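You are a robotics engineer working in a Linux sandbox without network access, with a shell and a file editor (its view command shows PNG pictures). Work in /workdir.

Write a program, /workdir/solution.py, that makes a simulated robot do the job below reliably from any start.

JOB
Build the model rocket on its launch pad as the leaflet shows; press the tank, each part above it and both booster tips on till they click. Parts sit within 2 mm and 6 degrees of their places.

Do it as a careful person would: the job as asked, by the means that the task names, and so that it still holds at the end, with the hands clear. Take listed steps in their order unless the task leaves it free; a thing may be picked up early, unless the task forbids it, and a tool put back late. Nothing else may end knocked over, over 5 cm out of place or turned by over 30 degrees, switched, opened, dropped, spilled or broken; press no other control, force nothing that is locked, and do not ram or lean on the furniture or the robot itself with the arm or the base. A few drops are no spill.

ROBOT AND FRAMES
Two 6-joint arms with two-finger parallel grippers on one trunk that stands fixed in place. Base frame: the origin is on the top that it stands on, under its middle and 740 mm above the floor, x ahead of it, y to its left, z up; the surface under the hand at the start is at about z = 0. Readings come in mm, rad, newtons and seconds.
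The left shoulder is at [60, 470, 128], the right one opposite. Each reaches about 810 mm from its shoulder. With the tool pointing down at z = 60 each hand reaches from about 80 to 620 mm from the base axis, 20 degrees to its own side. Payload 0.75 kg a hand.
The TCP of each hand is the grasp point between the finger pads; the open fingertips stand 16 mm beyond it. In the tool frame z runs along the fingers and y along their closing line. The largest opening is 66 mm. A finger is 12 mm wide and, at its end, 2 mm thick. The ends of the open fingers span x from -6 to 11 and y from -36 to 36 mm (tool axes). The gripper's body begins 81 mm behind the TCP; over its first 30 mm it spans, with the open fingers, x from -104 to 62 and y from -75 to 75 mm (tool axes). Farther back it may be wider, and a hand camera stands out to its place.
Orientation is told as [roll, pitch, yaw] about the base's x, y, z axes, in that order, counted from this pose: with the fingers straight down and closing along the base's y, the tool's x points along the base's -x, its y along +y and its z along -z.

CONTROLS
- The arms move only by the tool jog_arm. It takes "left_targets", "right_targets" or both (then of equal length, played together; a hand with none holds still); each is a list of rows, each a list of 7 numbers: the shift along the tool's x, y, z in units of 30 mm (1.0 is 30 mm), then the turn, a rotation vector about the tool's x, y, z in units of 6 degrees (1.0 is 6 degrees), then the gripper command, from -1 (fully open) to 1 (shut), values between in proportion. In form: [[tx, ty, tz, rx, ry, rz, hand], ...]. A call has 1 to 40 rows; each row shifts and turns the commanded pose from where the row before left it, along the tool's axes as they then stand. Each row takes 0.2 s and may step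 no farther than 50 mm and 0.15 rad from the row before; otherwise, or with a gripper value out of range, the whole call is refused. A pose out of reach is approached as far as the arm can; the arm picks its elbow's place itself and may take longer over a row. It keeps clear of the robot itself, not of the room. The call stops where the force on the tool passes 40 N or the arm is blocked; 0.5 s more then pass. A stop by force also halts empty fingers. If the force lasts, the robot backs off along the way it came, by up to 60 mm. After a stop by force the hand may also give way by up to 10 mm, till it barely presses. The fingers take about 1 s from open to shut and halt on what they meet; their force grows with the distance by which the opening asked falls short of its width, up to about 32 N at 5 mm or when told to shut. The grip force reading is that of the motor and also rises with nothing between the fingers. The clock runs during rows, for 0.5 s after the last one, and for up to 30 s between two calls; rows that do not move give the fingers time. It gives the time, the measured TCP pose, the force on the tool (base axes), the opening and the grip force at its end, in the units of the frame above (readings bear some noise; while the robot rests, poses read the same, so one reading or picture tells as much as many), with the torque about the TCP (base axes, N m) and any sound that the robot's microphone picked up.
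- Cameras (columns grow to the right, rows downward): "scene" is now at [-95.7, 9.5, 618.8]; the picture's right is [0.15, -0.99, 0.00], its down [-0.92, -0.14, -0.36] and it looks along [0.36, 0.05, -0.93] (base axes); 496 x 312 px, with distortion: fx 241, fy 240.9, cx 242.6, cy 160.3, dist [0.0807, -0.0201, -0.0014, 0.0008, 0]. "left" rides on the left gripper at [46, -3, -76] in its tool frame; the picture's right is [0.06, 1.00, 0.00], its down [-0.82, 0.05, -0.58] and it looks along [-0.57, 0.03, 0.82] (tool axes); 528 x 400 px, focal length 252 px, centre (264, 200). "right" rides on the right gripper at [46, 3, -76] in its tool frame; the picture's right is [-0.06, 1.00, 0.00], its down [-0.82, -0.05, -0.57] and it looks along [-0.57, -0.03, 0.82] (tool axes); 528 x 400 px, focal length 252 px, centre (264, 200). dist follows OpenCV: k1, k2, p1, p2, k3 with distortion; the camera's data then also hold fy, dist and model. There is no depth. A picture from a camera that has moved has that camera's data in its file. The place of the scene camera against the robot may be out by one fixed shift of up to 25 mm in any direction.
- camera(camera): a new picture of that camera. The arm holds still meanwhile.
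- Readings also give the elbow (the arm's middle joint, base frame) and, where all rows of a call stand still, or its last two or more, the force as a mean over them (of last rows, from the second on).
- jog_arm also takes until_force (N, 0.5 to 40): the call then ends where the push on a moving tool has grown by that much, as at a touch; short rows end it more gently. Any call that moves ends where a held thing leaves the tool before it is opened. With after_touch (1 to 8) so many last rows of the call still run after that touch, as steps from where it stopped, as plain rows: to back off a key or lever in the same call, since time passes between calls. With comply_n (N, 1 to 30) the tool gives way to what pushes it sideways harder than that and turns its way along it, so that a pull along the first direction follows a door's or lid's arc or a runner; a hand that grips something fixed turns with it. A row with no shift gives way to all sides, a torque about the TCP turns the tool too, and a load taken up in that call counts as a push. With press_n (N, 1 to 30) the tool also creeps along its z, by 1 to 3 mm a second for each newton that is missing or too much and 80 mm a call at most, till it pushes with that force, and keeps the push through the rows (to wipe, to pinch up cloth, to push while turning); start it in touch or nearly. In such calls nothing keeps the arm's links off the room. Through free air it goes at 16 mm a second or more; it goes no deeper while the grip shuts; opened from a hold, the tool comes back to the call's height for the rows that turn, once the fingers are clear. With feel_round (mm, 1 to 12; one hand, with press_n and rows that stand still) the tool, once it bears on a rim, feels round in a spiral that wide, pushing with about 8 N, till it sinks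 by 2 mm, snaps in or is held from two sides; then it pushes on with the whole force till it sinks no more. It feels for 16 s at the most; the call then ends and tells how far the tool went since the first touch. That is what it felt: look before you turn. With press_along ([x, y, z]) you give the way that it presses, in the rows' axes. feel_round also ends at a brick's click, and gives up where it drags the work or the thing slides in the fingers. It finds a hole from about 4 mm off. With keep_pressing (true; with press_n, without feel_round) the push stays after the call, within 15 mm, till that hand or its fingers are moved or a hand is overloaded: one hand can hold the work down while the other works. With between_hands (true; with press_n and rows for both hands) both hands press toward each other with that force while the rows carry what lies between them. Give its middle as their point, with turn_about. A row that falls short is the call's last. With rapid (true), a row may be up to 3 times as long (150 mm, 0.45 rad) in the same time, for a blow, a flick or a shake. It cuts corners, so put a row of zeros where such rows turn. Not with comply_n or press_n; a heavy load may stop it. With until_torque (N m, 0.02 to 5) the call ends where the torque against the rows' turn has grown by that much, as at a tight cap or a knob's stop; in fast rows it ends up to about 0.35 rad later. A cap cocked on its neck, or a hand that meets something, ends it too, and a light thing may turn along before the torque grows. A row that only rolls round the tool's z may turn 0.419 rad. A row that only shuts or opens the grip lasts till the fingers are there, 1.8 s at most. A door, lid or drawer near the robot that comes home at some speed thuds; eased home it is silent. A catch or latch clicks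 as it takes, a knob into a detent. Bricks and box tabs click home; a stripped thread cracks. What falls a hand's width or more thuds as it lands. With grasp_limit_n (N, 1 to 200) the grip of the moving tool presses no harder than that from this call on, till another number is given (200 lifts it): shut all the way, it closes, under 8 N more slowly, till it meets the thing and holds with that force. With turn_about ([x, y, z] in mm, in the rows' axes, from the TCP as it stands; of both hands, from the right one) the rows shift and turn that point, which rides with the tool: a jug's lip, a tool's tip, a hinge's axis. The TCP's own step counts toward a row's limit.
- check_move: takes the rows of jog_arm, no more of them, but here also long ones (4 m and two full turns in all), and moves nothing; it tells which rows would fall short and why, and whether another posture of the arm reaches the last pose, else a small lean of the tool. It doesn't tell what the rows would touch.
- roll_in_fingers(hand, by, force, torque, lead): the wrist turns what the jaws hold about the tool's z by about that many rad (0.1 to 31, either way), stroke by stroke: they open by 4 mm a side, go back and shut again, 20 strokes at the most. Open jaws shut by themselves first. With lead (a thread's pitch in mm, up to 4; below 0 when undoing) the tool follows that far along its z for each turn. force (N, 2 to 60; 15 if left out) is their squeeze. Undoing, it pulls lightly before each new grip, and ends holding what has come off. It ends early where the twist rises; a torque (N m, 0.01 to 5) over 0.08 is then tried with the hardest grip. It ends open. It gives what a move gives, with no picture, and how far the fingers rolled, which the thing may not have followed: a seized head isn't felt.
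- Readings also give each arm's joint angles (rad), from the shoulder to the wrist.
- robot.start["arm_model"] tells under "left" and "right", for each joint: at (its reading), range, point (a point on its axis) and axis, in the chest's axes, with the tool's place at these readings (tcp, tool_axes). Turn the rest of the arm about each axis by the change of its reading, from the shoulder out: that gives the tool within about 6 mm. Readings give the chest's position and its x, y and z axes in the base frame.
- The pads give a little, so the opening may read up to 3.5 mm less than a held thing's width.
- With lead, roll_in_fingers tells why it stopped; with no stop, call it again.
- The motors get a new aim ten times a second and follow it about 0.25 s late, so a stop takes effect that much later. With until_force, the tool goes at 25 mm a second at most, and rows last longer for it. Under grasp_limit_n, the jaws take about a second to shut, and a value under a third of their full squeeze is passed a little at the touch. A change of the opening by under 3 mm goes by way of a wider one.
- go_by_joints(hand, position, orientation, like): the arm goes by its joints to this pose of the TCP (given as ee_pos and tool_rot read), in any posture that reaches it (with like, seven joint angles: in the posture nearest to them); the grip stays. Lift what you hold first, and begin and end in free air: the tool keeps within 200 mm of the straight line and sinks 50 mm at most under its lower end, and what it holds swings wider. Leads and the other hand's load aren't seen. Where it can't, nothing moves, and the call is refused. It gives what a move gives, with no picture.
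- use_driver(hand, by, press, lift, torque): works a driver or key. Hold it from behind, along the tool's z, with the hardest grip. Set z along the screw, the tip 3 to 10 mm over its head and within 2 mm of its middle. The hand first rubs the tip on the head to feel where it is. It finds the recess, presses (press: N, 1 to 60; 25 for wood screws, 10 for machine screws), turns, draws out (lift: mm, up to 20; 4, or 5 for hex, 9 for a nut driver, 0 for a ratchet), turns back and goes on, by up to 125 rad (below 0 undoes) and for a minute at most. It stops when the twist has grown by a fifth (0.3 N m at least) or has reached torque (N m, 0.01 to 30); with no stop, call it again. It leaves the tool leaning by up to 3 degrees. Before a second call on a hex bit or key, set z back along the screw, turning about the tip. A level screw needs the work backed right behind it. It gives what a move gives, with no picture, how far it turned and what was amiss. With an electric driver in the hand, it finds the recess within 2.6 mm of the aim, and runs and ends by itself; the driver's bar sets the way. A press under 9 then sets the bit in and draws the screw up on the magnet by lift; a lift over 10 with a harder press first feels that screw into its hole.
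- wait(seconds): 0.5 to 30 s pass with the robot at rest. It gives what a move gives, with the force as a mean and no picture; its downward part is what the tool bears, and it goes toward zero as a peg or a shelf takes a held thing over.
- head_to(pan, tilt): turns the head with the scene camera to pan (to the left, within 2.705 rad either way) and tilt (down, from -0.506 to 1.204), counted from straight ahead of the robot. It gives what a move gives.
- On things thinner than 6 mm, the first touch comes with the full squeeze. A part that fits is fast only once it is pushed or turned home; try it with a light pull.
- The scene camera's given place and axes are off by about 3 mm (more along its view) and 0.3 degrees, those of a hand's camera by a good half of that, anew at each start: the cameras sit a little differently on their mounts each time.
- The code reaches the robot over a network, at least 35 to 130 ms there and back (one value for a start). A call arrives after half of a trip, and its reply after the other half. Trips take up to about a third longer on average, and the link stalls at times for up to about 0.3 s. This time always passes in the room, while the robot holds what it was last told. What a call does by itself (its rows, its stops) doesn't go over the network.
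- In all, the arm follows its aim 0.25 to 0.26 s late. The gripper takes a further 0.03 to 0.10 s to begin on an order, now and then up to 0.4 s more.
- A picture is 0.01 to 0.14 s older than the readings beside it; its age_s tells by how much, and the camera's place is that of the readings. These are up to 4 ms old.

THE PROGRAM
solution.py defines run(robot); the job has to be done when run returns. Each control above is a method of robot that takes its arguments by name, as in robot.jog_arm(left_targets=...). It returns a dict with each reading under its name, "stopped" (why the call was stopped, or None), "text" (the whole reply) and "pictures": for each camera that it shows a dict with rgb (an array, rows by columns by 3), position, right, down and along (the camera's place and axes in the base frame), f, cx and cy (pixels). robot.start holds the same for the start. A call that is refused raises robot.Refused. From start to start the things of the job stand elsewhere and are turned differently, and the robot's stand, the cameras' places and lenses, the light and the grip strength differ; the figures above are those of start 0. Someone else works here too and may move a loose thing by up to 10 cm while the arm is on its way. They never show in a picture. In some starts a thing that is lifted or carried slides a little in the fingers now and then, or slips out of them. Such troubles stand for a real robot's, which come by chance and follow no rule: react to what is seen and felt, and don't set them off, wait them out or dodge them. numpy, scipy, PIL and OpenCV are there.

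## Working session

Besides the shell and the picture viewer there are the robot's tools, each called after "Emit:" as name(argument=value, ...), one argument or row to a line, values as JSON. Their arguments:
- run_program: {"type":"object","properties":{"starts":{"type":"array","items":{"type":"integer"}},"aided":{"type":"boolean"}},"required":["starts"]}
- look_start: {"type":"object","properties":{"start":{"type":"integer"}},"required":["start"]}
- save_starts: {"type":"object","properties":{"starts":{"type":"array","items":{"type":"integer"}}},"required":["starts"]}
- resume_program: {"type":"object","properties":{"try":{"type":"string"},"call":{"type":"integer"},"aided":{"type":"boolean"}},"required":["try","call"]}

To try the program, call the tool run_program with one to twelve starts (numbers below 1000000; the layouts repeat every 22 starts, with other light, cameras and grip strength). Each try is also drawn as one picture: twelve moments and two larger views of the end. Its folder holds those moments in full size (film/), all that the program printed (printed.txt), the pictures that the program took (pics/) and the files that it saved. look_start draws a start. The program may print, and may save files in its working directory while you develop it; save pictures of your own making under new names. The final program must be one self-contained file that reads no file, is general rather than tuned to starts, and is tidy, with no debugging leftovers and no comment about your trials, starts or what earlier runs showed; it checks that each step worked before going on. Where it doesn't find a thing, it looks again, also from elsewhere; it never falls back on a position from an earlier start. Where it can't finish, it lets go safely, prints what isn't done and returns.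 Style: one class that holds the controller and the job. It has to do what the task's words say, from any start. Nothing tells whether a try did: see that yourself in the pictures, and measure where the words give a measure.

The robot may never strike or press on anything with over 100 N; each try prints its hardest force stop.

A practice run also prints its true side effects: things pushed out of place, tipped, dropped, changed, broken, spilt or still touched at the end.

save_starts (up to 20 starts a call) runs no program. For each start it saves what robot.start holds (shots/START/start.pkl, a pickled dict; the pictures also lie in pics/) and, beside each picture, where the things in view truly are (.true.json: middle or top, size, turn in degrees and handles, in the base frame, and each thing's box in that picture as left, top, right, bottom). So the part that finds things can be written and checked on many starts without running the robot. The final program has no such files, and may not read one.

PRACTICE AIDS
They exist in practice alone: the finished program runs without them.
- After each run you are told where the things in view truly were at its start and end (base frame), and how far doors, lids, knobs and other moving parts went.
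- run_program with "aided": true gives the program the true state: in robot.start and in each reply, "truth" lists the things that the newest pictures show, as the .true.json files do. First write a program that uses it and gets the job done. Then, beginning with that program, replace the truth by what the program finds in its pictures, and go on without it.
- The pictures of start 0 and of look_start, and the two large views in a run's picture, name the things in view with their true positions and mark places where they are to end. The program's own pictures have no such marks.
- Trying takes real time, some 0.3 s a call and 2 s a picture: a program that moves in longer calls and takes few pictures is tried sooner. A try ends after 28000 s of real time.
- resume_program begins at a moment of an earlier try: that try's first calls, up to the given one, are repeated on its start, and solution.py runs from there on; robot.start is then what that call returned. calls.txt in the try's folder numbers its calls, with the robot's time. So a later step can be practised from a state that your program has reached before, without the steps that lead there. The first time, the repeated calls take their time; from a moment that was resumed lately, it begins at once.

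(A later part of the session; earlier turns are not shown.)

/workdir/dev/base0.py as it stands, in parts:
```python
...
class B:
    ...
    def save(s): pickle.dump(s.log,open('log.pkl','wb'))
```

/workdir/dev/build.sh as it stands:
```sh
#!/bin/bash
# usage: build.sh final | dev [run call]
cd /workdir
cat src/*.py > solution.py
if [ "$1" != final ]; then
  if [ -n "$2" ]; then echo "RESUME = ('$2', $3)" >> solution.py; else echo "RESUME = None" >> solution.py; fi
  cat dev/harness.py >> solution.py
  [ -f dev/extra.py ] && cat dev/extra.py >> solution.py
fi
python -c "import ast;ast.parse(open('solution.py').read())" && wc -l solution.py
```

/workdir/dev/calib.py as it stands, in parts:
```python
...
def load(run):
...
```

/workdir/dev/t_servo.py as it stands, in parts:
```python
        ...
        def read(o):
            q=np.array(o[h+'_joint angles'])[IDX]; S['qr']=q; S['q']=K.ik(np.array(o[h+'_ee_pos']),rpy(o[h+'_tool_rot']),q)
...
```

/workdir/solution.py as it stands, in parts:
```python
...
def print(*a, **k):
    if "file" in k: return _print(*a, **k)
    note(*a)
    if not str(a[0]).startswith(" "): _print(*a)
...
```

```bash
cd /workdir; dev/build.sh final; cp solution.py old/solution_final_a.py; grep -c "^class " solution.py; awk 'length>120' solution.py | wc -l; grep -nE "open\(|pickle|truth|debug|TODO|imwrite|note\(|/workdir|trial|start [0-9]" solution.py; grep -n "print(" solution.py; python -m pyflakes solution.py 2>&1 | head; python - <<'EOF'
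import ast,re
src=open('/workdir/solution.py').read(); t=ast.parse(src)
names=[n.name for n in ast.walk(t) if isinstance(n,ast.FunctionDef)]+[x.id for n in t.body if isinstance(n,ast.Assign) for tg in n.targets for x in ast.walk(tg) if isinstance(x,ast.Name)]
print("unused:",[n for n in names if len(re.findall(r'\b'+n+r'\b',src))<2])
EOF
cat src/b_shapes.py | sed -n 95,249p
```

```text
1835 solution.py
1
0
1750:            print(f"No click was heard from the {thing.kind}, but it was pressed hard and sits on its seat.")
1805:                print(f"Setback: {setback}.")
1818:                print(f"Setback: {setback}.")
1830:        print(f"Not done: {', '.join(missing)}." if missing else "The rocket is built.")
python3.13: No module named pyflakes
unused: ['__init__']
            rows[:, heights] += offset[2]
            getattr(whole, field).extend(rows)
        whole.hulls += [hull @ inverse(frame) for hull in shape.hulls]
        whole.patches += [(colour, apply(frame, points)) for colour, points in shape.patches]
    return finished(whole)


def pad_shape():
    shape = new_shape()
    add_lathe(shape, [(72, 0), (72, 11.2), (68.1, 15.8)], "black")
    add_key(shape, "black", 15.8, 32.4, 35.2)
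    return finished(shape)


def tail_shape():
    shape = new_shape()
    add_lathe(shape, [(26, 0), (26, 60)], "grey", smooth=True)
    rim = [point for point in circle(26, 60, 64) if abs(point[0] * point[1]) < 328]
    shape.points += rim
    shape.tangents += list(np.cross(UP, rim))
    add_key(shape, "grey", 60, 69.5, 71.8)
    half = [(25.85, 2.82), (21.95, 2.82), (21.95, 5.35), (16.55, 5.35)]
    slot = [(x, y, 60) for x, y in half] + [(x, -y, 60) for x, y in half[::-1]]
    mouth = [slot[0], (25.85, 2.82, 6), (25.85, -2.82, 6), slot[-1]]
    for quarter in range(4):
        for outline in (slot, mouth):
            add_edges(shape, apply(upright(yaw=(45 + 90 * quarter) * DEG), outline))
    return finished(shape)


def tank_shape():
    shape = new_shape()
    add_lathe(shape, [(26, 0), (26, 57.8)], "white")
    add_circles(shape, [(26, 44.2), (26, 50)])
    shape.patches.append(("red", np.vstack([circle(25, z, 6) for z in (44, 50)])))
    add_peg(shape, "white", 11.6, 57.8, 65.7, 67)
    for x in (RING, -RING):
        add_lathe(shape, [(14.5, 9.3), (14.5, 23.3)], "white", x, bore=11.4)
        add_circles(shape, [(11.6, 9.3), (11.3, 23.3)], x)
    return finished(shape)


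def stage_shape(colour, profile, peg_radius, socket):
    shape = new_shape()
    add_circles(shape, [(socket, 0)])
    add_lathe(shape, profile, colour)
    top = profile[-1][1]
    add_peg(shape, colour, peg_radius, top, top + 7.8, top + 9)
    return finished(shape)


def cone_shape(colour, radius, skirt, height, socket):
    """A dome on a short skirt; its outline is sampled finely, as views from above need that."""
    shape = new_shape()
    rise = np.linspace(0, 0.999, 240)
    radii, heights = radius * np.sqrt(1 - rise ** 2), skirt + rise * (height - skirt)
    add_lathe(shape, [(radius, 0), *zip(radii[::34], heights[::34])], colour, smooth=True)
    shape.walls = [wall for wall in shape.walls if wall[3] < skirt]
    shape.walls += [(0, 0, *wall) for wall in zip(radii, heights, np.gradient(radii, heights))]
    add_circles(shape, [(socket, 0)])
    return finished(shape)


def booster_shape():
    shape = new_shape()
    add_lathe(shape, [(8.5, 0), (6, 9.6)], "black", smooth=True)
    add_lathe(shape, [(8.2, 9.6), (10.8, 13), (10.8, 70.3)], "orange")
    add_lathe(shape, [(13.5, 70.3), (13.5, 87.7)], "orange")
    add_peg(shape, "orange", 6.85, 87.7, 94.5, 96)
    return finished(shape)


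def fin_shape():
    """The origin lies under the back of the bar, and x runs along the blade."""
    shape = new_shape()
    bar = [[(inset, 5 - inset, z), (inset, inset - 5, z), (4.6 - inset, inset - 5, z),
            (4.6 - inset, 5 - inset, z)] for inset, z in ((0, 54), (0, 2), (1.3, 0))]
    add_block(shape, sum(bar, []), "red")
    for level in bar:
        add_edges(shape, [level[3], *level[:3]])
    for upright_edge in zip(bar[0], bar[1]):
        add_edges(shape, upright_edge)
    faces = [[(4.6, 2 * y, 54), (4.6, y, 54), (11.1, y, 54), (49.9, y, 17.8), (49.9, y, 2), (4.6, y, 2)]
             for y in (2.5, -2.5)]
    soles = [[(48.6, y, 0), (4.6, y, 0)] for y in (1.2, -1.2)]
    add_block(shape, faces[0][1:] + faces[1][1:] + soles[0] + soles[1], "red")
    for outline in faces + soles + list(zip(faces[0][2:4], faces[1][2:4])):
        add_edges(shape, outline)
    return finished(shape)


def rack_shape():
    shape = new_shape()
    add_block(shape, rectangle(35, 92, 0) + rectangle(35, 92, 5), "grey")
    add_edges(shape, rectangle(35, 92, 5), closed=True)
    return finished(shape)


def stand_shape():
    shape = new_shape()
    add_block(shape, rectangle(60, 28, 0) + rectangle(60, 28, 5), "grey")
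    for x in (30, -30):
        add_lathe(shape, [(15, 5), (15, 35)], "grey", x)
    return finished(shape)


def leaflet_shape():
    """The origin lies under the middle of the front edge, and x runs to the back."""
    shape = new_shape()
    add_block(shape, [(x, y, z) for x, z in ((0, 0), (96.5, 265), (193, 0)) for y in (210, -210)], "white")
    return finished(shape)


def leaflet_foot_shape():
    """The leaflet's lowest strip with the table round it, by which it is found."""
    shape = new_shape()
    add_block(shape, [(x, y, z) for x in (-25, 18) for y in (245, -245) for z in (-1, 0)], "table")
    add_block(shape, [(x, y, z) for x, z in ((0, 0), (18, 0), (9, 25)) for y in (210, -210)], "pale")
    return finished(shape)


def finger_corners(opening, side):
    """Corners of a finger's cross-sections from its end to its root, in the tool frame."""
    sections = (((0.5, 10.5), (0, 2.5), 14), ((-21, 21), (4, 24), -40),
                ((-23, 30), (2.5, 29), -48), ((-25, 32), (2.5, 35), -78))
    return [np.array([(x, side * (opening / 2 + y), z) for x in xs for y in ys]) for xs, ys, z in sections]


def fingers_shape(opening):
    shape = new_shape()
    for side in (1, -1):
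        sections = finger_corners(opening, side)
        for pair in zip(sections, sections[1:]):
            add_block(shape, np.vstack(pair), "black")
    return finished(shape)


SHAPES = {
    "pad": pad_shape(),
    "tail": tail_shape(),
    "fin": fin_shape(),
    "tank": tank_shape(),
    "booster": booster_shape(),
    "tip": cone_shape("white", 13.5, 8.5, 30, 7.5),
    "adapter": stage_shape("black", [(26, 0), (26, 10), (19, 22)], 11.1, 12.3),
    "upper stage": stage_shape("blue", [(19, 0), (19, 40)], 9, 11.8),
    "nose": cone_shape("red", 19, 10.5, 48, 9.7),
    "rack": rack_shape(),
    "stand": stand_shape(),
    "leaflet": leaflet_shape(),
}
LEAFLET_FOOT = leaflet_foot_shape()
RACK_PLACES = [shift((-24.5, y, 5)) for y in (-69, -23, 23, 69)]
```

Emit:
run_program(
  starts=[20,21,1000,3003,4006,7004,9003,12029,31337,54321,123456,777789],
)

```text
start 20: the program ran to its end; ended at 608 s after 533 calls; force stops 0; side effects: none; picture: runs/034_start20/film.png
truly, at the start (base frame, mm): launch pad middle [163.0, -10.0, 18.0], turned -94.0 degrees; tail section middle [116.0, -153.0, 36.0], turned -91.0 degrees; fin middle [163.0, 292.0, 32.0], turned 0.0 degrees; fin middle [163.0, 246.0, 32.0], turned 0.0 degrees; fin middle [164.0, 200.0, 32.0], turned 0.0 degrees; fin middle [164.0, 154.0, 32.0], turned 0.0 degrees; booster middle [323.0, 344.0, 48.0], turned -89.0 degrees; booster middle [23.0, 75.0, 48.0], turned -78.0 degrees; fuel tank middle [203.0, -395.0, 34.0], turned -27.0 degrees; booster tip middle [283.0, -20.0, 15.0], turned 160.0 degrees; booster tip middle [281.0, 48.0, 15.0], turned 1.0 degrees; stage adapter middle [165.0, -286.0, 16.0], turned -42.0 degrees; upper stage middle [314.0, -422.0, 25.0],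 turned -45.0 degrees; nose cone middle [279.0, -187.0, 24.0], turned 60.0 degrees; leaflet middle [484.0, -83.0, 133.0], turned -85.0 degrees; booster stand middle [244.0, 245.0, 18.0], turned -90.0 degrees
truly, at the end (base frame, mm): launch pad middle [163.0, -10.0, 18.0], turned -94.0 degrees; tail section middle [163.0, -10.0, 52.0], turned -94.0 degrees; fin middle [135.0, 21.0, 49.0], turned 131.0 degrees; fin middle [131.0, -38.0, 49.0], turned -139.0 degrees; fin middle [194.0, 18.0, 49.0], turned 41.0 degrees; booster middle [165.0, 30.0, 78.0], turned -153.0 degrees; booster middle [161.0, -50.0, 78.0], turned 174.0 degrees; fuel tank middle [163.0, -10.0, 110.0], turned -94.0 degrees; booster tip middle [161.0, -50.0, 133.0], turned 173.0 degrees; booster tip middle [165.0, 30.0, 133.0], turned -18.0 degrees; stage adapter middle [163.0, -10.0, 150.0], turned 3.0 degrees; upper stage middle [163.0, -10.0, 181.0], turned 26.0 degrees; nose cone middle [163.0, -10.0, 220.0], turned 56.0 degrees; booster stand middle [244.0, 245.0, 18.0], turned -90.0 degrees; fin rack middle [162.0, 229.0, 8.0], turned -90.0 degrees
The rocket is built.

start 21: the program ran to its end; ended at 659 s after 542 calls; force stops 0; side effects: none; picture: runs/034_start21/film.png
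truly, at the start (base frame, mm): launch pad middle [167.0, -35.0, 18.0], turned -87.0 degrees; tail section middle [135.0, -234.0, 36.0], turned 43.0 degrees; fin middle [62.0, 274.0, 32.0], turned -14.0 degrees; fin middle [51.0, 229.0, 32.0], turned -14.0 degrees; fin middle [40.0, 185.0, 32.0], turned -14.0 degrees; fin middle [28.0, 140.0, 32.0], turned -14.0 degrees; booster middle [278.0, 63.0, 48.0], turned 109.0 degrees; booster middle [193.0, 74.0, 48.0], turned -26.0 degrees; fuel tank middle [255.0, -240.0, 34.0], turned 73.0 degrees; booster tip middle [315.0, 153.0, 15.0], turned 50.0 degrees; booster tip middle [343.0, 43.0, 15.0], turned -141.0 degrees; stage adapter middle [18.0, -135.0, 16.0], turned -118.0 degrees; upper stage middle [266.0, -347.0, 25.0], turned 104.0 degrees; nose cone middle [30.0, -332.0, 24.0], turned -43.0 degrees; leaflet middle [488.0, -84.0, 133.0], turned -86.0 degrees; booster stand middle [244.0, 245.0, 18.0], turned -90.0 degrees
truly, at the end (base frame, mm): launch pad middle [166.0, -34.0, 18.0], turned -87.0 degrees; tail section middle [166.0, -34.0, 52.0], turned 93.0 degrees; fin middle [138.0, -66.0, 49.0], turned -132.0 degrees; fin middle [135.0, -6.0, 49.0], turned 138.0 degrees; booster middle [169.0, -75.0, 78.0], turned 116.0 degrees; booster middle [164.0, 6.0, 78.0], turned -53.0 degrees; fuel tank middle [166.0, -34.0, 110.0], turned 94.0 degrees; booster tip middle [164.0, 6.0, 133.0], turned 9.0 degrees; booster tip middle [169.0, -75.0, 133.0], turned -165.0 degrees; stage adapter middle [166.0, -34.0, 150.0], turned -158.0 degrees; upper stage middle [166.0, -34.0, 181.0], turned 154.0 degrees; nose cone middle [167.0, -34.0, 220.0], turned -176.0 degrees; booster stand middle [244.0, 245.0, 18.0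], turned -90.0 degrees; fin rack middle [46.0, 215.0, 8.0], turned -104.0 degrees
The rocket is built.

start 1000: the program ran to its end; ended at 635 s after 555 calls; force stops 0; side effects: none; picture: runs/034_start1000/film.png
truly, at the start (base frame, mm): launch pad middle [150.0, -13.0, 18.0], turned -86.0 degrees; tail section middle [43.0, -265.0, 36.0], turned -85.0 degrees; fin middle [115.0, 253.0, 32.0], turned -22.0 degrees; fin middle [97.0, 211.0, 32.0], turned -22.0 degrees; fin middle [80.0, 168.0, 32.0], turned -22.0 degrees; fin middle [63.0, 125.0, 32.0], turned -22.0 degrees; booster middle [335.0, 221.0, 48.0], turned -172.0 degrees; booster middle [220.0, 134.0, 48.0], turned 81.0 degrees; fuel tank middle [368.0, -415.0, 34.0], turned -58.0 degrees; booster tip middle [268.0, -56.0, 15.0], turned -114.0 degrees; booster tip middle [112.0, 332.0, 15.0], turned 13.0 degrees; stage adapter middle [286.0, 78.0, 16.0], turned -113.0 degrees; upper stage middle [80.0, -336.0, 25.0], turned 171.0 degrees; nose cone middle [232.0, -262.0, 24.0], turned 174.0 degrees; leaflet middle [480.0, 67.0, 133.0], turned -87.0 degrees; booster stand middle [244.0, 245.0, 18.0], turned -90.0 degrees
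truly, at the end (base frame, mm): launch pad middle [150.0, -13.0, 18.0], turned -85.0 degrees; tail section middle [150.0, -13.0, 52.0], turned -87.0 degrees; fin middle [181.0, -41.0, 49.0], turned -42.0 degrees; fin middle [118.0, 15.0, 49.0], turned 138.0 degrees; fin middle [122.0, -45.0, 49.0], turned -132.0 degrees; fin middle [178.0, 18.0, 49.0], turned 48.0 degrees; booster middle [152.0, -54.0, 78.0], turned 126.0 degrees; booster middle [147.0, 27.0, 78.0], turned 48.0 degrees; fuel tank middle [150.0, -13.0, 110.0], turned -87.0 degrees; booster tip middle [152.0, -53.0, 134.0], turned 116.0 degrees; booster tip middle [147.0, 27.0, 133.0], turned -1.0 degrees; stage adapter middle [150.0, -13.0, 150.0], turned 178.0 degrees; upper stage middle [150.0, -13.0, 181.0], turned -120.0 degrees; nose cone middle [150.0, -14.0, 220.0], turned -153.0 degrees; booster stand middle [244.0, 245.0, 18.0], turned -90.0 degrees; fin rack middle [90.0, 199.0, 8.0], turned -112.0 degrees
Setback: the tip is not where it was.
The rocket is built.

start 3003: the program ran to its end; ended at 651 s after 552 calls; force stops 0; side effects: none; picture: runs/034_start3003/film.png
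truly, at the start (base frame, mm): launch pad middle [163.0, 22.0, 18.0], turned -106.0 degrees; tail section middle [308.0, -100.0, 36.0], turned 86.0 degrees; fin middle [140.0, 330.0, 32.0], turned 5.0 degrees; fin middle [144.0, 284.0, 32.0], turned 5.0 degrees; fin middle [148.0, 238.0, 32.0], turned 5.0 degrees; fin middle [152.0, 192.0, 32.0], turned 5.0 degrees; booster middle [280.0, 440.0, 48.0], turned -41.0 degrees; booster middle [316.0, 351.0, 48.0], turned 13.0 degrees; fuel tank middle [81.0, -136.0, 34.0], turned 15.0 degrees; booster tip middle [323.0, 149.0, 15.0], turned -36.0 degrees; booster tip middle [52.0, 259.0, 15.0], turned -85.0 degrees; stage adapter middle [313.0, 27.0, 16.0], turned -123.0 degrees; upper stage middle [230.0, -166.0, 25.0], turned -65.0 degrees; nose cone middle [294.0, -188.0, 24.0], turned 2.0 degrees; booster stand middle [244.0, 295.0, 18.0], turned -90.0 degrees; fin rack middle [145.0, 261.0, 8.0], turned -85.0 degrees
truly, at the end (base frame, mm): launch pad middle [161.0, 24.0, 18.0], turned -108.0 degrees; tail section middle [161.0, 24.0, 52.0], turned 72.0 degrees; fin middle [142.0, 61.0, 49.0], turned 117.0 degrees; fin middle [124.0, 5.0, 49.0], turned -153.0 degrees; fin middle [180.0, -14.0, 49.0], turned -63.0 degrees; booster middle [149.0, -14.0, 78.0], turned -149.0 degrees; booster middle [174.0, 62.0, 78.0], turned -66.0 degrees; fuel tank middle [161.0, 24.0, 110.0], turned 72.0 degrees; booster tip middle [174.0, 62.0, 133.0], turned -96.0 degrees; booster tip middle [149.0, -14.0, 133.0], turned -86.0 degrees; stage adapter middle [161.0, 24.0, 150.0], turned -79.0 degrees; upper stage middle [161.0, 24.0, 181.0], turned -50.0 degrees; nose cone middle [161.0, 24.0, 220.0], turned 28.0 degrees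; booster stand middle [244.0, 295.0, 18.0], turned -90.0 degrees; fin rack middle [143.0, 270.0, 8.0], turned -84.0 degrees
The rocket is built.

start 4006: the program ran to its end; ended at 668 s after 582 calls; force stops 0; side effects: none; picture: runs/034_start4006/film.png
truly, at the start (base frame, mm): launch pad middle [174.0, -52.0, 18.0], turned -96.0 degrees; tail section middle [313.0, -161.0, 36.0], turned -151.0 degrees; fin middle [103.0, 220.0, 32.0], turned 1.0 degrees; fin middle [104.0, 174.0, 32.0], turned 1.0 degrees; fin middle [105.0, 128.0, 32.0], turned 1.0 degrees; fin middle [106.0, 82.0, 32.0], turned 1.0 degrees; booster middle [3.0, 189.0, 48.0], turned 84.0 degrees; booster middle [288.0, 99.0, 48.0], turned 73.0 degrees; fuel tank middle [161.0, -220.0, 34.0], turned -65.0 degrees; booster tip middle [177.0, 199.0, 15.0], turned 76.0 degrees; booster tip middle [158.0, 362.0, 15.0], turned -159.0 degrees; stage adapter middle [307.0, -244.0, 16.0], turned -173.0 degrees; upper stage middle [313.0, -57.0, 25.0], turned 0.0 degrees; nose cone middle [271.0, -381.0, 24.0], turned 174.0 degrees; leaflet middle [469.0, 26.0, 133.0], turned -92.0 degrees; fin rack middle [103.0, 151.0, 8.0], turned -89.0 degrees
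truly, at the end (base frame, mm): launch pad middle [173.0, -51.0, 18.0], turned -96.0 degrees; tail section middle [173.0, -51.0, 52.0], turned -96.0 degrees; fin middle [147.0, -19.0, 49.0], turned 129.0 degrees; fin middle [141.0, -78.0, 49.0], turned -141.0 degrees; fin middle [200.0, -84.0, 49.0], turned -51.0 degrees; booster middle [178.0, -11.0, 78.0], turned -91.0 degrees; booster middle [169.0, -91.0, 78.0], turned 85.0 degrees; fuel tank middle [173.0, -51.0, 110.0], turned -96.0 degrees; booster tip middle [178.0, -11.0, 134.0], turned 54.0 degrees; booster tip middle [169.0, -92.0, 133.0], turned -18.0 degrees; stage adapter middle [173.0, -51.0, 150.0], turned -133.0 degrees; upper stage middle [174.0, -51.0, 181.0], turned 14.0 degrees; nose cone middle [174.0, -51.0, 220.0], turned -68.0 degrees; booster stand middle [244.0, 245.0, 18.0], turned -90.0 degrees; fin rack middle [103.0, 156.0, 8.0], turned -89.0 degrees
The rocket is built.

start 7004: the program ran to its end; ended at 661 s after 571 calls; force stops 0; side effects: none; picture: runs/034_start7004/film.png
truly, at the start (base frame, mm): launch pad middle [160.0, -24.0, 18.0], turned -8.0 degrees; tail section middle [112.0, -287.0, 36.0], turned 104.0 degrees; fin middle [98.0, 247.0, 32.0], turned -37.0 degrees; fin middle [70.0, 211.0, 32.0], turned -37.0 degrees; fin middle [42.0, 174.0, 32.0], turned -37.0 degrees; fin middle [14.0, 137.0, 32.0], turned -37.0 degrees; booster middle [314.0, 324.0, 48.0], turned -131.0 degrees; booster middle [288.0, -145.0, 48.0], turned -120.0 degrees; fuel tank middle [214.0, -262.0, 34.0], turned 54.0 degrees; booster tip middle [2.0, -147.0, 15.0], turned 49.0 degrees; booster tip middle [237.0, 390.0, 15.0], turned -65.0 degrees;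 stage adapter middle [303.0, 101.0, 16.0], turned -176.0 degrees; upper stage middle [223.0, -436.0, 25.0], turned 140.0 degrees; nose cone middle [203.0, -163.0, 24.0], turned -101.0 degrees; leaflet middle [498.0, -19.0, 133.0], turned -93.0 degrees; booster stand middle [244.0, 245.0, 18.0], turned -90.0 degrees
truly, at the end (base frame, mm): launch pad middle [160.0, -24.0, 18.0], turned -8.0 degrees; tail section middle [160.0, -24.0, 52.0], turned 171.0 degrees; fin middle [135.0, 11.0, 49.0], turned 126.0 degrees; fin middle [125.0, -48.0, 49.0], turned -145.0 degrees; fin middle [184.0, -58.0, 49.0], turned -54.0 degrees; fin middle [194.0, 1.0, 49.0], turned 36.0 degrees; booster middle [120.0, -17.0, 78.0], turned 71.0 degrees; booster middle [200.0, -30.0, 78.0], turned 168.0 degrees; fuel tank middle [160.0, -24.0, 110.0], turned -9.0 degrees; booster tip middle [200.0, -30.0, 134.0], turned -70.0 degrees; booster tip middle [120.0, -17.0, 133.0], turned -56.0 degrees; stage adapter middle [160.0, -24.0, 150.0], turned 174.0 degrees; upper stage middle [160.0, -24.0, 181.0], turned 129.0 degrees; nose cone middle [159.0, -24.0, 220.0], turned -128.0 degrees; booster stand middle [244.0, 245.0, 18.0], turned -90.0 degrees; fin rack middle [59.0, 200.0, 8.0], turned -127.0 degrees
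The rocket is built.

start 9003: the program ran to its end; ended at 694 s after 584 calls; force stops 2, the hardest at 48 N; side effects: none; picture: runs/034_start9003/film.png
truly, at the start (base frame, mm): launch pad middle [226.0, -30.0, 18.0], turned 27.0 degrees; tail section middle [30.0, -172.0, 36.0], turned -34.0 degrees; fin middle [138.0, 258.0, 32.0], turned -6.0 degrees; fin middle [133.0, 212.0, 32.0], turned -6.0 degrees; fin middle [128.0, 166.0, 32.0], turned -6.0 degrees; fin middle [123.0, 121.0, 32.0], turned -6.0 degrees; booster middle [316.0, 122.0, 48.0], turned -123.0 degrees; booster middle [44.0, 79.0, 48.0], turned 114.0 degrees; fuel tank middle [183.0, -354.0, 34.0], turned 81.0 degrees; booster tip middle [299.0, 346.0, 15.0], turned -35.0 degrees; booster tip middle [160.0, 371.0, 15.0], turned 153.0 degrees; stage adapter middle [341.0, -341.0, 16.0], turned 45.0 degrees; upper stage middle [298.0, -205.0, 25.0], turned 121.0 degrees; nose cone middle [51.0, -263.0, 24.0], turned 176.0 degrees; leaflet middle [483.0, 42.0, 133.0], turned -94.0 degrees; booster stand middle [244.0, 245.0, 18.0], turned -90.0 degrees
truly, at the end (base frame, mm): launch pad middle [225.0, -29.0, 18.0], turned 27.0 degrees; tail section middle [225.0, -29.0, 52.0], turned 27.0 degrees; fin middle [239.0, 11.0, 49.0], turned 72.0 degrees; fin middle [265.0, -43.0, 49.0], turned -18.0 degrees; fin middle [185.0, -16.0, 49.0], turned 162.0 degrees; fin middle [212.0, -69.0, 49.0], turned -108.0 degrees; booster middle [189.0, -47.0, 78.0], turned -124.0 degrees; fuel tank middle [225.0, -29.0, 110.0], turned -153.0 degrees; booster tip middle [189.0, -47.0, 133.0], turned 24.0 degrees; booster tip middle [262.0, -12.0, 133.0], turned -127.0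 degrees; stage adapter middle [225.0, -29.0, 150.0], turned -145.0 degrees; upper stage middle [225.0, -29.0, 181.0], turned 120.0 degrees; nose cone middle [225.0, -29.0, 220.0], turned -32.0 degrees; booster stand middle [244.0, 245.0, 18.0], turned -90.0 degrees; fin rack middle [129.0, 198.0, 8.0], turned -96.0 degrees
Setback: the nose is not where it was.
Setback: the right arm stopped short.
The rocket is built.

start 12029: the program ran to its end; ended at 641 s after 561 calls; force stops 0; side effects: none; picture: runs/034_start12029/film.png
truly, at the start (base frame, mm): launch pad middle [126.0, -172.0, 18.0], turned 138.0 degrees; tail section middle [218.0, -321.0, 36.0], turned 81.0 degrees; fin middle [101.0, 123.0, 32.0], turned 15.0 degrees; fin middle [113.0, 78.0, 32.0], turned 15.0 degrees; fin middle [125.0, 34.0, 32.0], turned 15.0 degrees; fin middle [136.0, -11.0, 32.0], turned 15.0 degrees; booster middle [328.0, 66.0, 48.0], turned 29.0 degrees; booster middle [236.0, 32.0, 48.0], turned 13.0 degrees; fuel tank middle [224.0, -444.0, 34.0], turned 43.0 degrees; booster tip middle [297.0, -234.0, 15.0], turned 19.0 degrees; booster tip middle [397.0, 159.0, 15.0], turned -80.0 degrees; stage adapter middle [335.0, -369.0, 16.0], turned -43.0 degrees; upper stage middle [94.0, -338.0, 25.0], turned 66.0 degrees; nose cone middle [331.0, -153.0, 24.0], turned 90.0 degrees; leaflet middle [495.0, -152.0, 133.0], turned -87.0 degrees; booster stand middle [244.0, 145.0, 18.0], turned -90.0 degrees
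truly, at the end (base frame, mm): launch pad middle [125.0, -171.0, 18.0], turned 137.0 degrees; tail section middle [125.0, -171.0, 52.0], turned 137.0 degrees; fin middle [123.0, -129.0, 49.0], turned 93.0 degrees; fin middle [127.0, -213.0, 49.0], turned -88.0 degrees; fin middle [167.0, -169.0, 49.0], turned 2.0 degrees; fin middle [83.0, -173.0, 49.0], turned -178.0 degrees; booster middle [95.0, -143.0, 78.0], turned -100.0 degrees; fuel tank middle [125.0, -171.0, 110.0], turned 137.0 degrees; booster tip middle [96.0, -144.0, 134.0], turned 29.0 degrees; stage adapter middle [125.0, -171.0, 150.0], turned 4.0 degrees; upper stage middle [125.0, -171.0, 181.0], turned 72.0 degrees; nose cone middle [125.0, -171.0, 220.0], turned 150.0 degrees; booster stand middle [244.0, 145.0, 18.0], turned -90.0 degrees; leaflet middle [495.0, -152.0, 133.0], turned -87.0 degrees
The rocket is built.

start 31337: the program ran to its end; ended at 664 s after 565 calls; force stops 0; side effects: none; picture: runs/034_start31337/film.png
truly, at the start (base frame, mm): launch pad middle [172.0, -17.0, 18.0], turned -92.0 degrees; tail section middle [121.0, -146.0, 36.0], turned -137.0 degrees; fin middle [125.0, 264.0, 32.0], turned 0.0 degrees; fin middle [125.0, 218.0, 32.0], turned 0.0 degrees; fin middle [125.0, 172.0, 32.0], turned 0.0 degrees; fin middle [125.0, 126.0, 32.0], turned 0.0 degrees; booster middle [219.0, 101.0, 48.0], turned 126.0 degrees; booster middle [93.0, 360.0, 48.0], turned 122.0 degrees; fuel tank middle [64.0, -261.0, 34.0], turned 32.0 degrees; booster tip middle [298.0, -38.0, 15.0], turned 48.0 degrees; booster tip middle [42.0, 109.0, 15.0], turned -128.0 degrees; stage adapter middle [243.0, -178.0, 16.0], turned -16.0 degrees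; upper stage middle [309.0, 81.0, 25.0], turned 11.0 degrees; nose cone middle [232.0, -390.0, 24.0], turned 95.0 degrees; leaflet middle [455.0, 62.0, 133.0], turned -91.0 degrees; booster stand middle [244.0, 245.0, 18.0], turned -90.0 degrees
truly, at the end (base frame, mm): launch pad middle [172.0, -17.0, 18.0], turned -92.0 degrees; tail section middle [172.0, -17.0, 52.0], turned -92.0 degrees; fin middle [202.0, 12.0, 49.0], turned 43.0 degrees; fin middle [143.0, 14.0, 49.0], turned 133.0 degrees; fin middle [141.0, -46.0, 49.0], turned -137.0 degrees; booster middle [172.0, 24.0, 78.0], turned 87.0 degrees; booster middle [170.0, -58.0, 78.0], turned 104.0 degrees; fuel tank middle [172.0, -17.0, 110.0], turned -92.0 degrees; booster tip middle [170.0, -58.0, 133.0], turned 17.0 degrees; booster tip middle [172.0, 24.0, 133.0], turned -140.0 degrees; stage adapter middle [172.0, -17.0, 150.0], turned -114.0 degrees; upper stage middle [172.0, -17.0, 181.0], turned -7.0 degrees; nose cone middle [172.0, -17.0, 220.0], turned 79.0 degrees; booster stand middle [244.0, 245.0, 18.0], turned -90.0 degrees; fin rack middle [124.0, 203.0, 8.0], turned -90.0 degrees
The rocket is built.

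start 54321: the program ran to its end; ended at 628 s after 550 calls; force stops 0; side effects: none; picture: runs/034_start54321/film.png
truly, at the start (base frame, mm): launch pad middle [136.0, 3.0, 18.0], turned -90.0 degrees; tail section middle [31.0, -194.0, 36.0], turned -108.0 degrees; fin middle [161.0, 312.0, 32.0], turned -2.0 degrees; fin middle [159.0, 266.0, 32.0], turned -2.0 degrees; fin middle [158.0, 220.0, 32.0], turned -2.0 degrees; fin middle [156.0, 174.0, 32.0], turned -2.0 degrees; booster middle [59.0, 159.0, 48.0], turned 90.0 degrees; booster middle [255.0, -21.0, 48.0], turned -71.0 degrees; fuel tank middle [197.0, -342.0, 34.0], turned 118.0 degrees; booster tip middle [315.0, 211.0, 15.0], turned 104.0 degrees; booster tip middle [316.0, 44.0, 15.0], turned -7.0 degrees; stage adapter middle [244.0, -189.0, 16.0], turned 143.0 degrees; upper stage middle [297.0, -337.0, 25.0], turned -32.0 degrees; nose cone middle [7.0, -264.0, 24.0], turned 92.0 degrees; booster stand middle [244.0, 245.0, 18.0], turned -90.0 degrees; leaflet middle [506.0, -12.0, 133.0], turned -91.0 degrees
truly, at the end (base frame, mm): launch pad middle [136.0, 3.0, 18.0], turned -90.0 degrees; tail section middle [136.0, 3.0, 52.0], turned -90.0 degrees; fin middle [106.0, 32.0, 49.0], turned 135.0 degrees; fin middle [106.0, -27.0, 49.0], turned -135.0 degrees; booster middle [136.0, 43.0, 78.0], turned 82.0 degrees; booster middle [136.0, -38.0, 78.0], turned -39.0 degrees; fuel tank middle [136.0, 3.0, 110.0], turned 90.0 degrees; booster tip middle [136.0, -38.0, 133.0], turned 57.0 degrees; booster tip middle [136.0, 42.0, 133.0], turned -51.0 degrees; stage adapter middle [136.0, 3.0, 150.0], turned -164.0 degrees; upper stage middle [136.0,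 3.0, 181.0], turned 15.0 degrees; nose cone middle [136.0, 3.0, 220.0], turned 31.0 degrees; booster stand middle [244.0, 245.0, 18.0], turned -90.0 degrees; fin rack middle [157.0, 252.0, 8.0], turned -92.0 degrees
The rocket is built.

start 123456: the program ran to its end; ended at 657 s after 562 calls; force stops 0; side effects: none; picture: runs/034_start123456/film.png
truly, at the start (base frame, mm): launch pad middle [223.0, -5.0, 18.0], turned 37.0 degrees; tail section middle [57.0, -130.0, 36.0], turned -163.0 degrees; fin middle [114.0, 337.0, 32.0], turned 0.0 degrees; fin middle [114.0, 291.0, 32.0], turned 0.0 degrees; fin middle [114.0, 245.0, 32.0], turned 0.0 degrees; fin middle [115.0, 199.0, 32.0], turned 0.0 degrees; booster middle [372.0, 410.0, 48.0], turned 146.0 degrees; booster middle [300.0, 454.0, 48.0], turned -74.0 degrees; fuel tank middle [168.0, -182.0, 34.0], turned -15.0 degrees; booster tip middle [70.0, 63.0, 15.0], turned -68.0 degrees; booster tip middle [-21.0, 229.0, 15.0], turned 17.0 degrees; stage adapter middle [230.0, -290.0, 16.0], turned 118.0 degrees; upper stage middle [428.0, -223.0, 25.0], turned 170.0 degrees; nose cone middle [319.0, -247.0, 24.0], turned 129.0 degrees; leaflet middle [465.0, 132.0, 133.0], turned -82.0 degrees; booster stand middle [244.0, 345.0, 18.0], turned -90.0 degrees
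truly, at the end (base frame, mm): launch pad middle [223.0, -4.0, 18.0], turned 37.0 degrees; tail section middle [223.0, -4.0, 52.0], turned -143.0 degrees; fin middle [229.0, 37.0, 49.0], turned 82.0 degrees; fin middle [264.0, -10.0, 49.0], turned -8.0 degrees; fin middle [181.0, 1.0, 49.0], turned 172.0 degrees; fin middle [217.0, -46.0, 49.0], turned -98.0 degrees; booster middle [191.0, -29.0, 78.0], turned 19.0 degrees; booster middle [255.0, 20.0, 78.0], turned 139.0 degrees; fuel tank middle [223.0, -4.0, 110.0], turned 37.0 degrees; booster tip middle [191.0, -29.0, 133.0], turned -93.0 degrees; booster tip middle [255.0, 20.0, 133.0], turned -20.0 degrees; stage adapter middle [223.0, -4.0, 150.0], turned -156.0 degrees; upper stage middle [223.0, -4.0, 181.0], turned -152.0 degrees; nose cone middle [223.0, -4.0, 220.0], turned 137.0 degrees; booster stand middle [244.0, 345.0, 18.0], turned -90.0 degrees; fin rack middle [113.0, 273.0, 8.0], turned -89.0 degrees
Setback: the tail is not where it was.
The rocket is built.

start 777789: the program ran to its end; ended at 676 s after 560 calls; force stops 0; side effects: none; picture: runs/034_start777789/film.png
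truly, at the start (base frame, mm): launch pad middle [156.0, 17.0, 18.0], turned -93.0 degrees; tail section middle [15.0, -143.0, 36.0], turned 9.0 degrees; fin middle [140.0, 329.0, 32.0], turned 2.0 degrees; fin middle [141.0, 283.0, 32.0], turned 2.0 degrees; fin middle [143.0, 237.0, 32.0], turned 2.0 degrees; fin middle [144.0, 191.0, 32.0], turned 2.0 degrees; booster middle [305.0, -47.0, 48.0], turned 129.0 degrees; booster middle [319.0, 42.0, 48.0], turned -60.0 degrees; fuel tank middle [155.0, -143.0, 34.0], turned 51.0 degrees; booster tip middle [248.0, 129.0, 15.0], turned -23.0 degrees; booster tip middle [8.0, 199.0, 15.0], turned 144.0 degrees; stage adapter middle [22.0, -290.0, 16.0], turned 90.0 degrees; upper stage middle [270.0, -221.0, 25.0], turned 9.0 degrees; nose cone middle [144.0, -311.0, 24.0], turned -69.0 degrees; leaflet middle [487.0, 3.0, 133.0], turned -84.0 degrees; booster stand middle [244.0, 295.0, 18.0], turned -90.0 degrees
truly, at the end (base frame, mm): launch pad middle [155.0, 17.0, 18.0], turned -93.0 degrees; tail section middle [155.0, 16.0, 52.0], turned 87.0 degrees; fin middle [124.0, -12.0, 49.0], turned -138.0 degrees; fin middle [187.0, 45.0, 49.0], turned 42.0 degrees; fin middle [127.0, 47.0, 49.0], turned 132.0 degrees; fin middle [183.0, -15.0, 49.0], turned -48.0 degrees; booster middle [157.0, 56.0, 78.0], turned 108.0 degrees; booster middle [153.0, -24.0, 78.0], turned -86.0 degrees; fuel tank middle [155.0, 16.0, 110.0], turned -93.0 degrees; booster tip middle [153.0, -24.0, 133.0], turned -45.0 degrees; booster tip middle [157.0, 56.0, 133.0], turned 157.0 degrees; stage adapter middle [155.0, 16.0, 150.0], turned 133.0 degrees; upper stage middle [155.0, 16.0, 181.0], turned 52.0 degrees; nose cone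 middle [155.0, 16.0, 220.0], turned 91.0 degrees; booster stand middle [244.0, 295.0, 18.0], turned -90.0 degrees; fin rack middle [140.0, 266.0, 8.0], turned -89.0 degrees
The rocket is built.
```

```bash
cd /workdir/runs/034_start9003; ls; ls pics | tail -22 | tr '\n' ' '; tail -62 calls.txt | cut -c1-220; grep -n -i "stop" calls.txt | cut -c1-200
```

```text
calls.txt
film
film.png
pics
printed.txt
solution.py
558_right.json 558_right.png 562_scene.json 562_scene.png 565_right.json 565_right.png 569_right.json 569_right.png 579_scene.json 579_scene.png 582_right.json 582_right.png 586_right.json 586_right.png 593_right.json 593_right.png 604_right.json 604_right.png 608_right.json 608_right.png 621_right.json 621_right.png 523 620.8 s jog_arm
524 620.8 s camera
525 622.5 s jog_arm
526 622.6 s check_move
527 625.1 s jog_arm
528 625.2 s camera
529 626.2 s jog_arm
530 628.0 s jog_arm
531 629.0 s jog_arm
532 630.0 s jog_arm
533 631.2 s jog_arm
534 632.0 s go_by_joints
535 632.1 s check_move
536 637.7 s jog_arm
537 639.7 s jog_arm
538 639.7 s camera
539 640.5 s check_move
540 644.2 s jog_arm
541 644.3 s camera
542 645.9 s jog_arm
543 646.0 s check_move
544 649.2 s jog_arm
545 649.3 s camera
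546 650.3 s jog_arm
547 651.9 s jog_arm
548 652.8 s jog_arm
549 653.8 s jog_arm
550 654.8 s jog_arm
551 655.7 s jog_arm
552 655.8 s camera
553 657.0 s jog_arm
554 657.8 s go_by_joints
555 659.1 s jog_arm
556 660.3 s jog_arm
557 661.1 s go_by_joints
558 661.2 s check_move
559 661.3 s check_move
560 661.4 s check_move
561 670.0 s jog_arm
562 671.0 s jog_arm
563 671.0 s camera
564 672.9 s jog_arm
565 674.0 s jog_arm
566 674.1 s camera
567 675.3 s jog_arm
568 676.2 s jog_arm
569 677.2 s jog_arm
570 678.2 s jog_arm
571 679.2 s jog_arm
572 680.2 s jog_arm
573 681.2 s jog_arm
574 682.1 s jog_arm
575 683.1 s jog_arm
576 684.1 s jog_arm
577 685.2 s jog_arm
578 686.2 s jog_arm
579 686.3 s camera
580 687.7 s jog_arm
581 688.5 s go_by_joints
582 689.7 s jog_arm
583 689.8 s check_move
584 694.0 s jog_arm
```

View /workdir/runs/034_start9003/film.png

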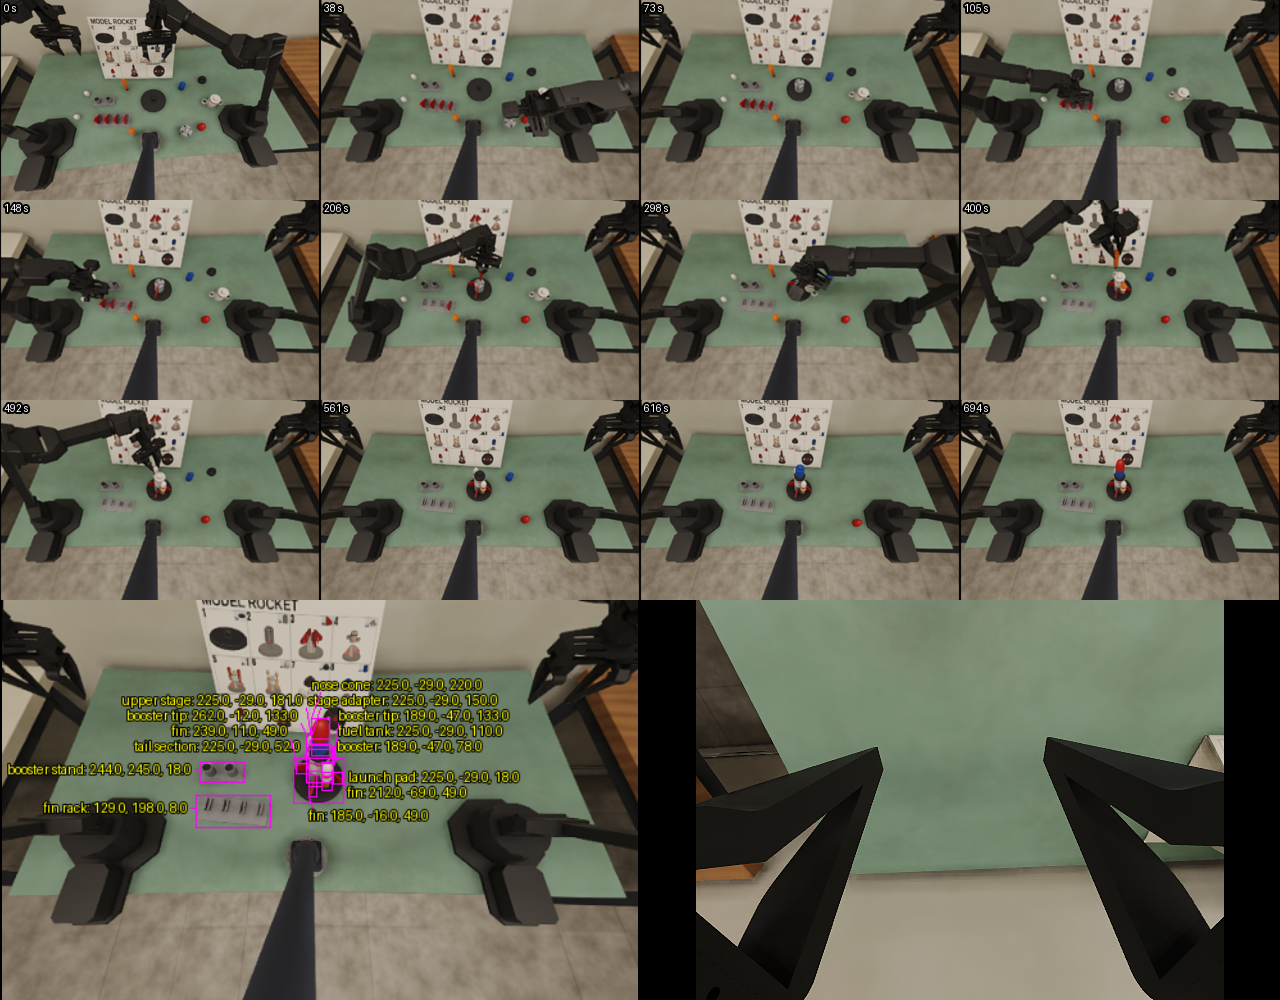

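```bash
cd /workdir/runs/034_start9003; python - <<'EOF'
from PIL import Image
import json
n=['562_scene','565_right','569_right','579_scene','586_right','593_right']
W=Image.new('RGB',(528*3,800))
for i,k in enumerate(n):
    W.paste(Image.open(f'pics/{k}.png'),(528*(i%3),400*(i//3))); j=json.load(open(f'pics/{k}.json')); print(k,j.get('position'),j.get('along'),j.get('right'))
W.save('/workdir/pics/m9003.png')
EOF
cd /workdir; grep -h "! .*stopped" runs/0[23]*/trace.txt | cut -c1-150 | sed 's/^\[[0-9 t]*\]//' | sed 's/row [0-9]*/row/' | sort | uniq -c | sort -rn | head -20
```

```text
562_scene [-94.9, 0.1, 618.9] [0.363, 0.0003, -0.9318] [0.0008, -1.0, 0.0]
565_right [13.9, -399.5, 210.5] [0.2194, 0.5231, -0.8236] [-0.9369, 0.3483, -0.0284]
569_right [41.9, -328.0, 157.9] [0.0086, 0.2408, -0.9706] [-0.9827, -0.1773, -0.0527]
579_scene [-94.9, 0.1, 618.9] [0.363, 0.0003, -0.9318] [0.0008, -1.0, 0.0]
586_right [46.5, -329.0, 157.9] [-0.1213, 0.2041, -0.9714] [-0.7575, -0.6516, -0.0424]
593_right [46.9, -327.5, 105.8] [-0.1224, 0.2014, -0.9719] [-0.7569, -0.6524, -0.0399]
      1  ! jog_arm stopped in row (right hand): the held thing left the tool; the commanded pose is now the measured one ['stopped in row 9 (right
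      1  ! jog_arm stopped in row (right hand): the held thing left the tool; the commanded pose is now the measured one ['stopped in row 8 (right
      1  ! jog_arm stopped in row (right hand): the held thing left the tool; the commanded pose is now the measured one ['stopped in row 2 (right
      1  ! jog_arm stopped in row (right hand): the force on the tool passed its limit at 50 N (the readings are from after the stop); the comman
      1  ! jog_arm stopped in row (right hand): the force on the tool passed its limit at 49 N (the readings are from after the stop); the command
      1  ! jog_arm stopped in row (right hand): the force on the tool passed its limit at 48 N (the readings are from after the stop); the comman
      1  ! jog_arm stopped in row (left hand): the force on the tool passed its limit at 45 N (the readings are from after the stop); the commande
      1  ! jog_arm stopped in row (left hand): the force on the tool passed its limit at 40 N (the readings are from after the stop); the command
      1  ! go_by_joints stopped (right hand): the held thing left the tool; the commanded pose is now the measured one ['stopped (right hand): the h
```

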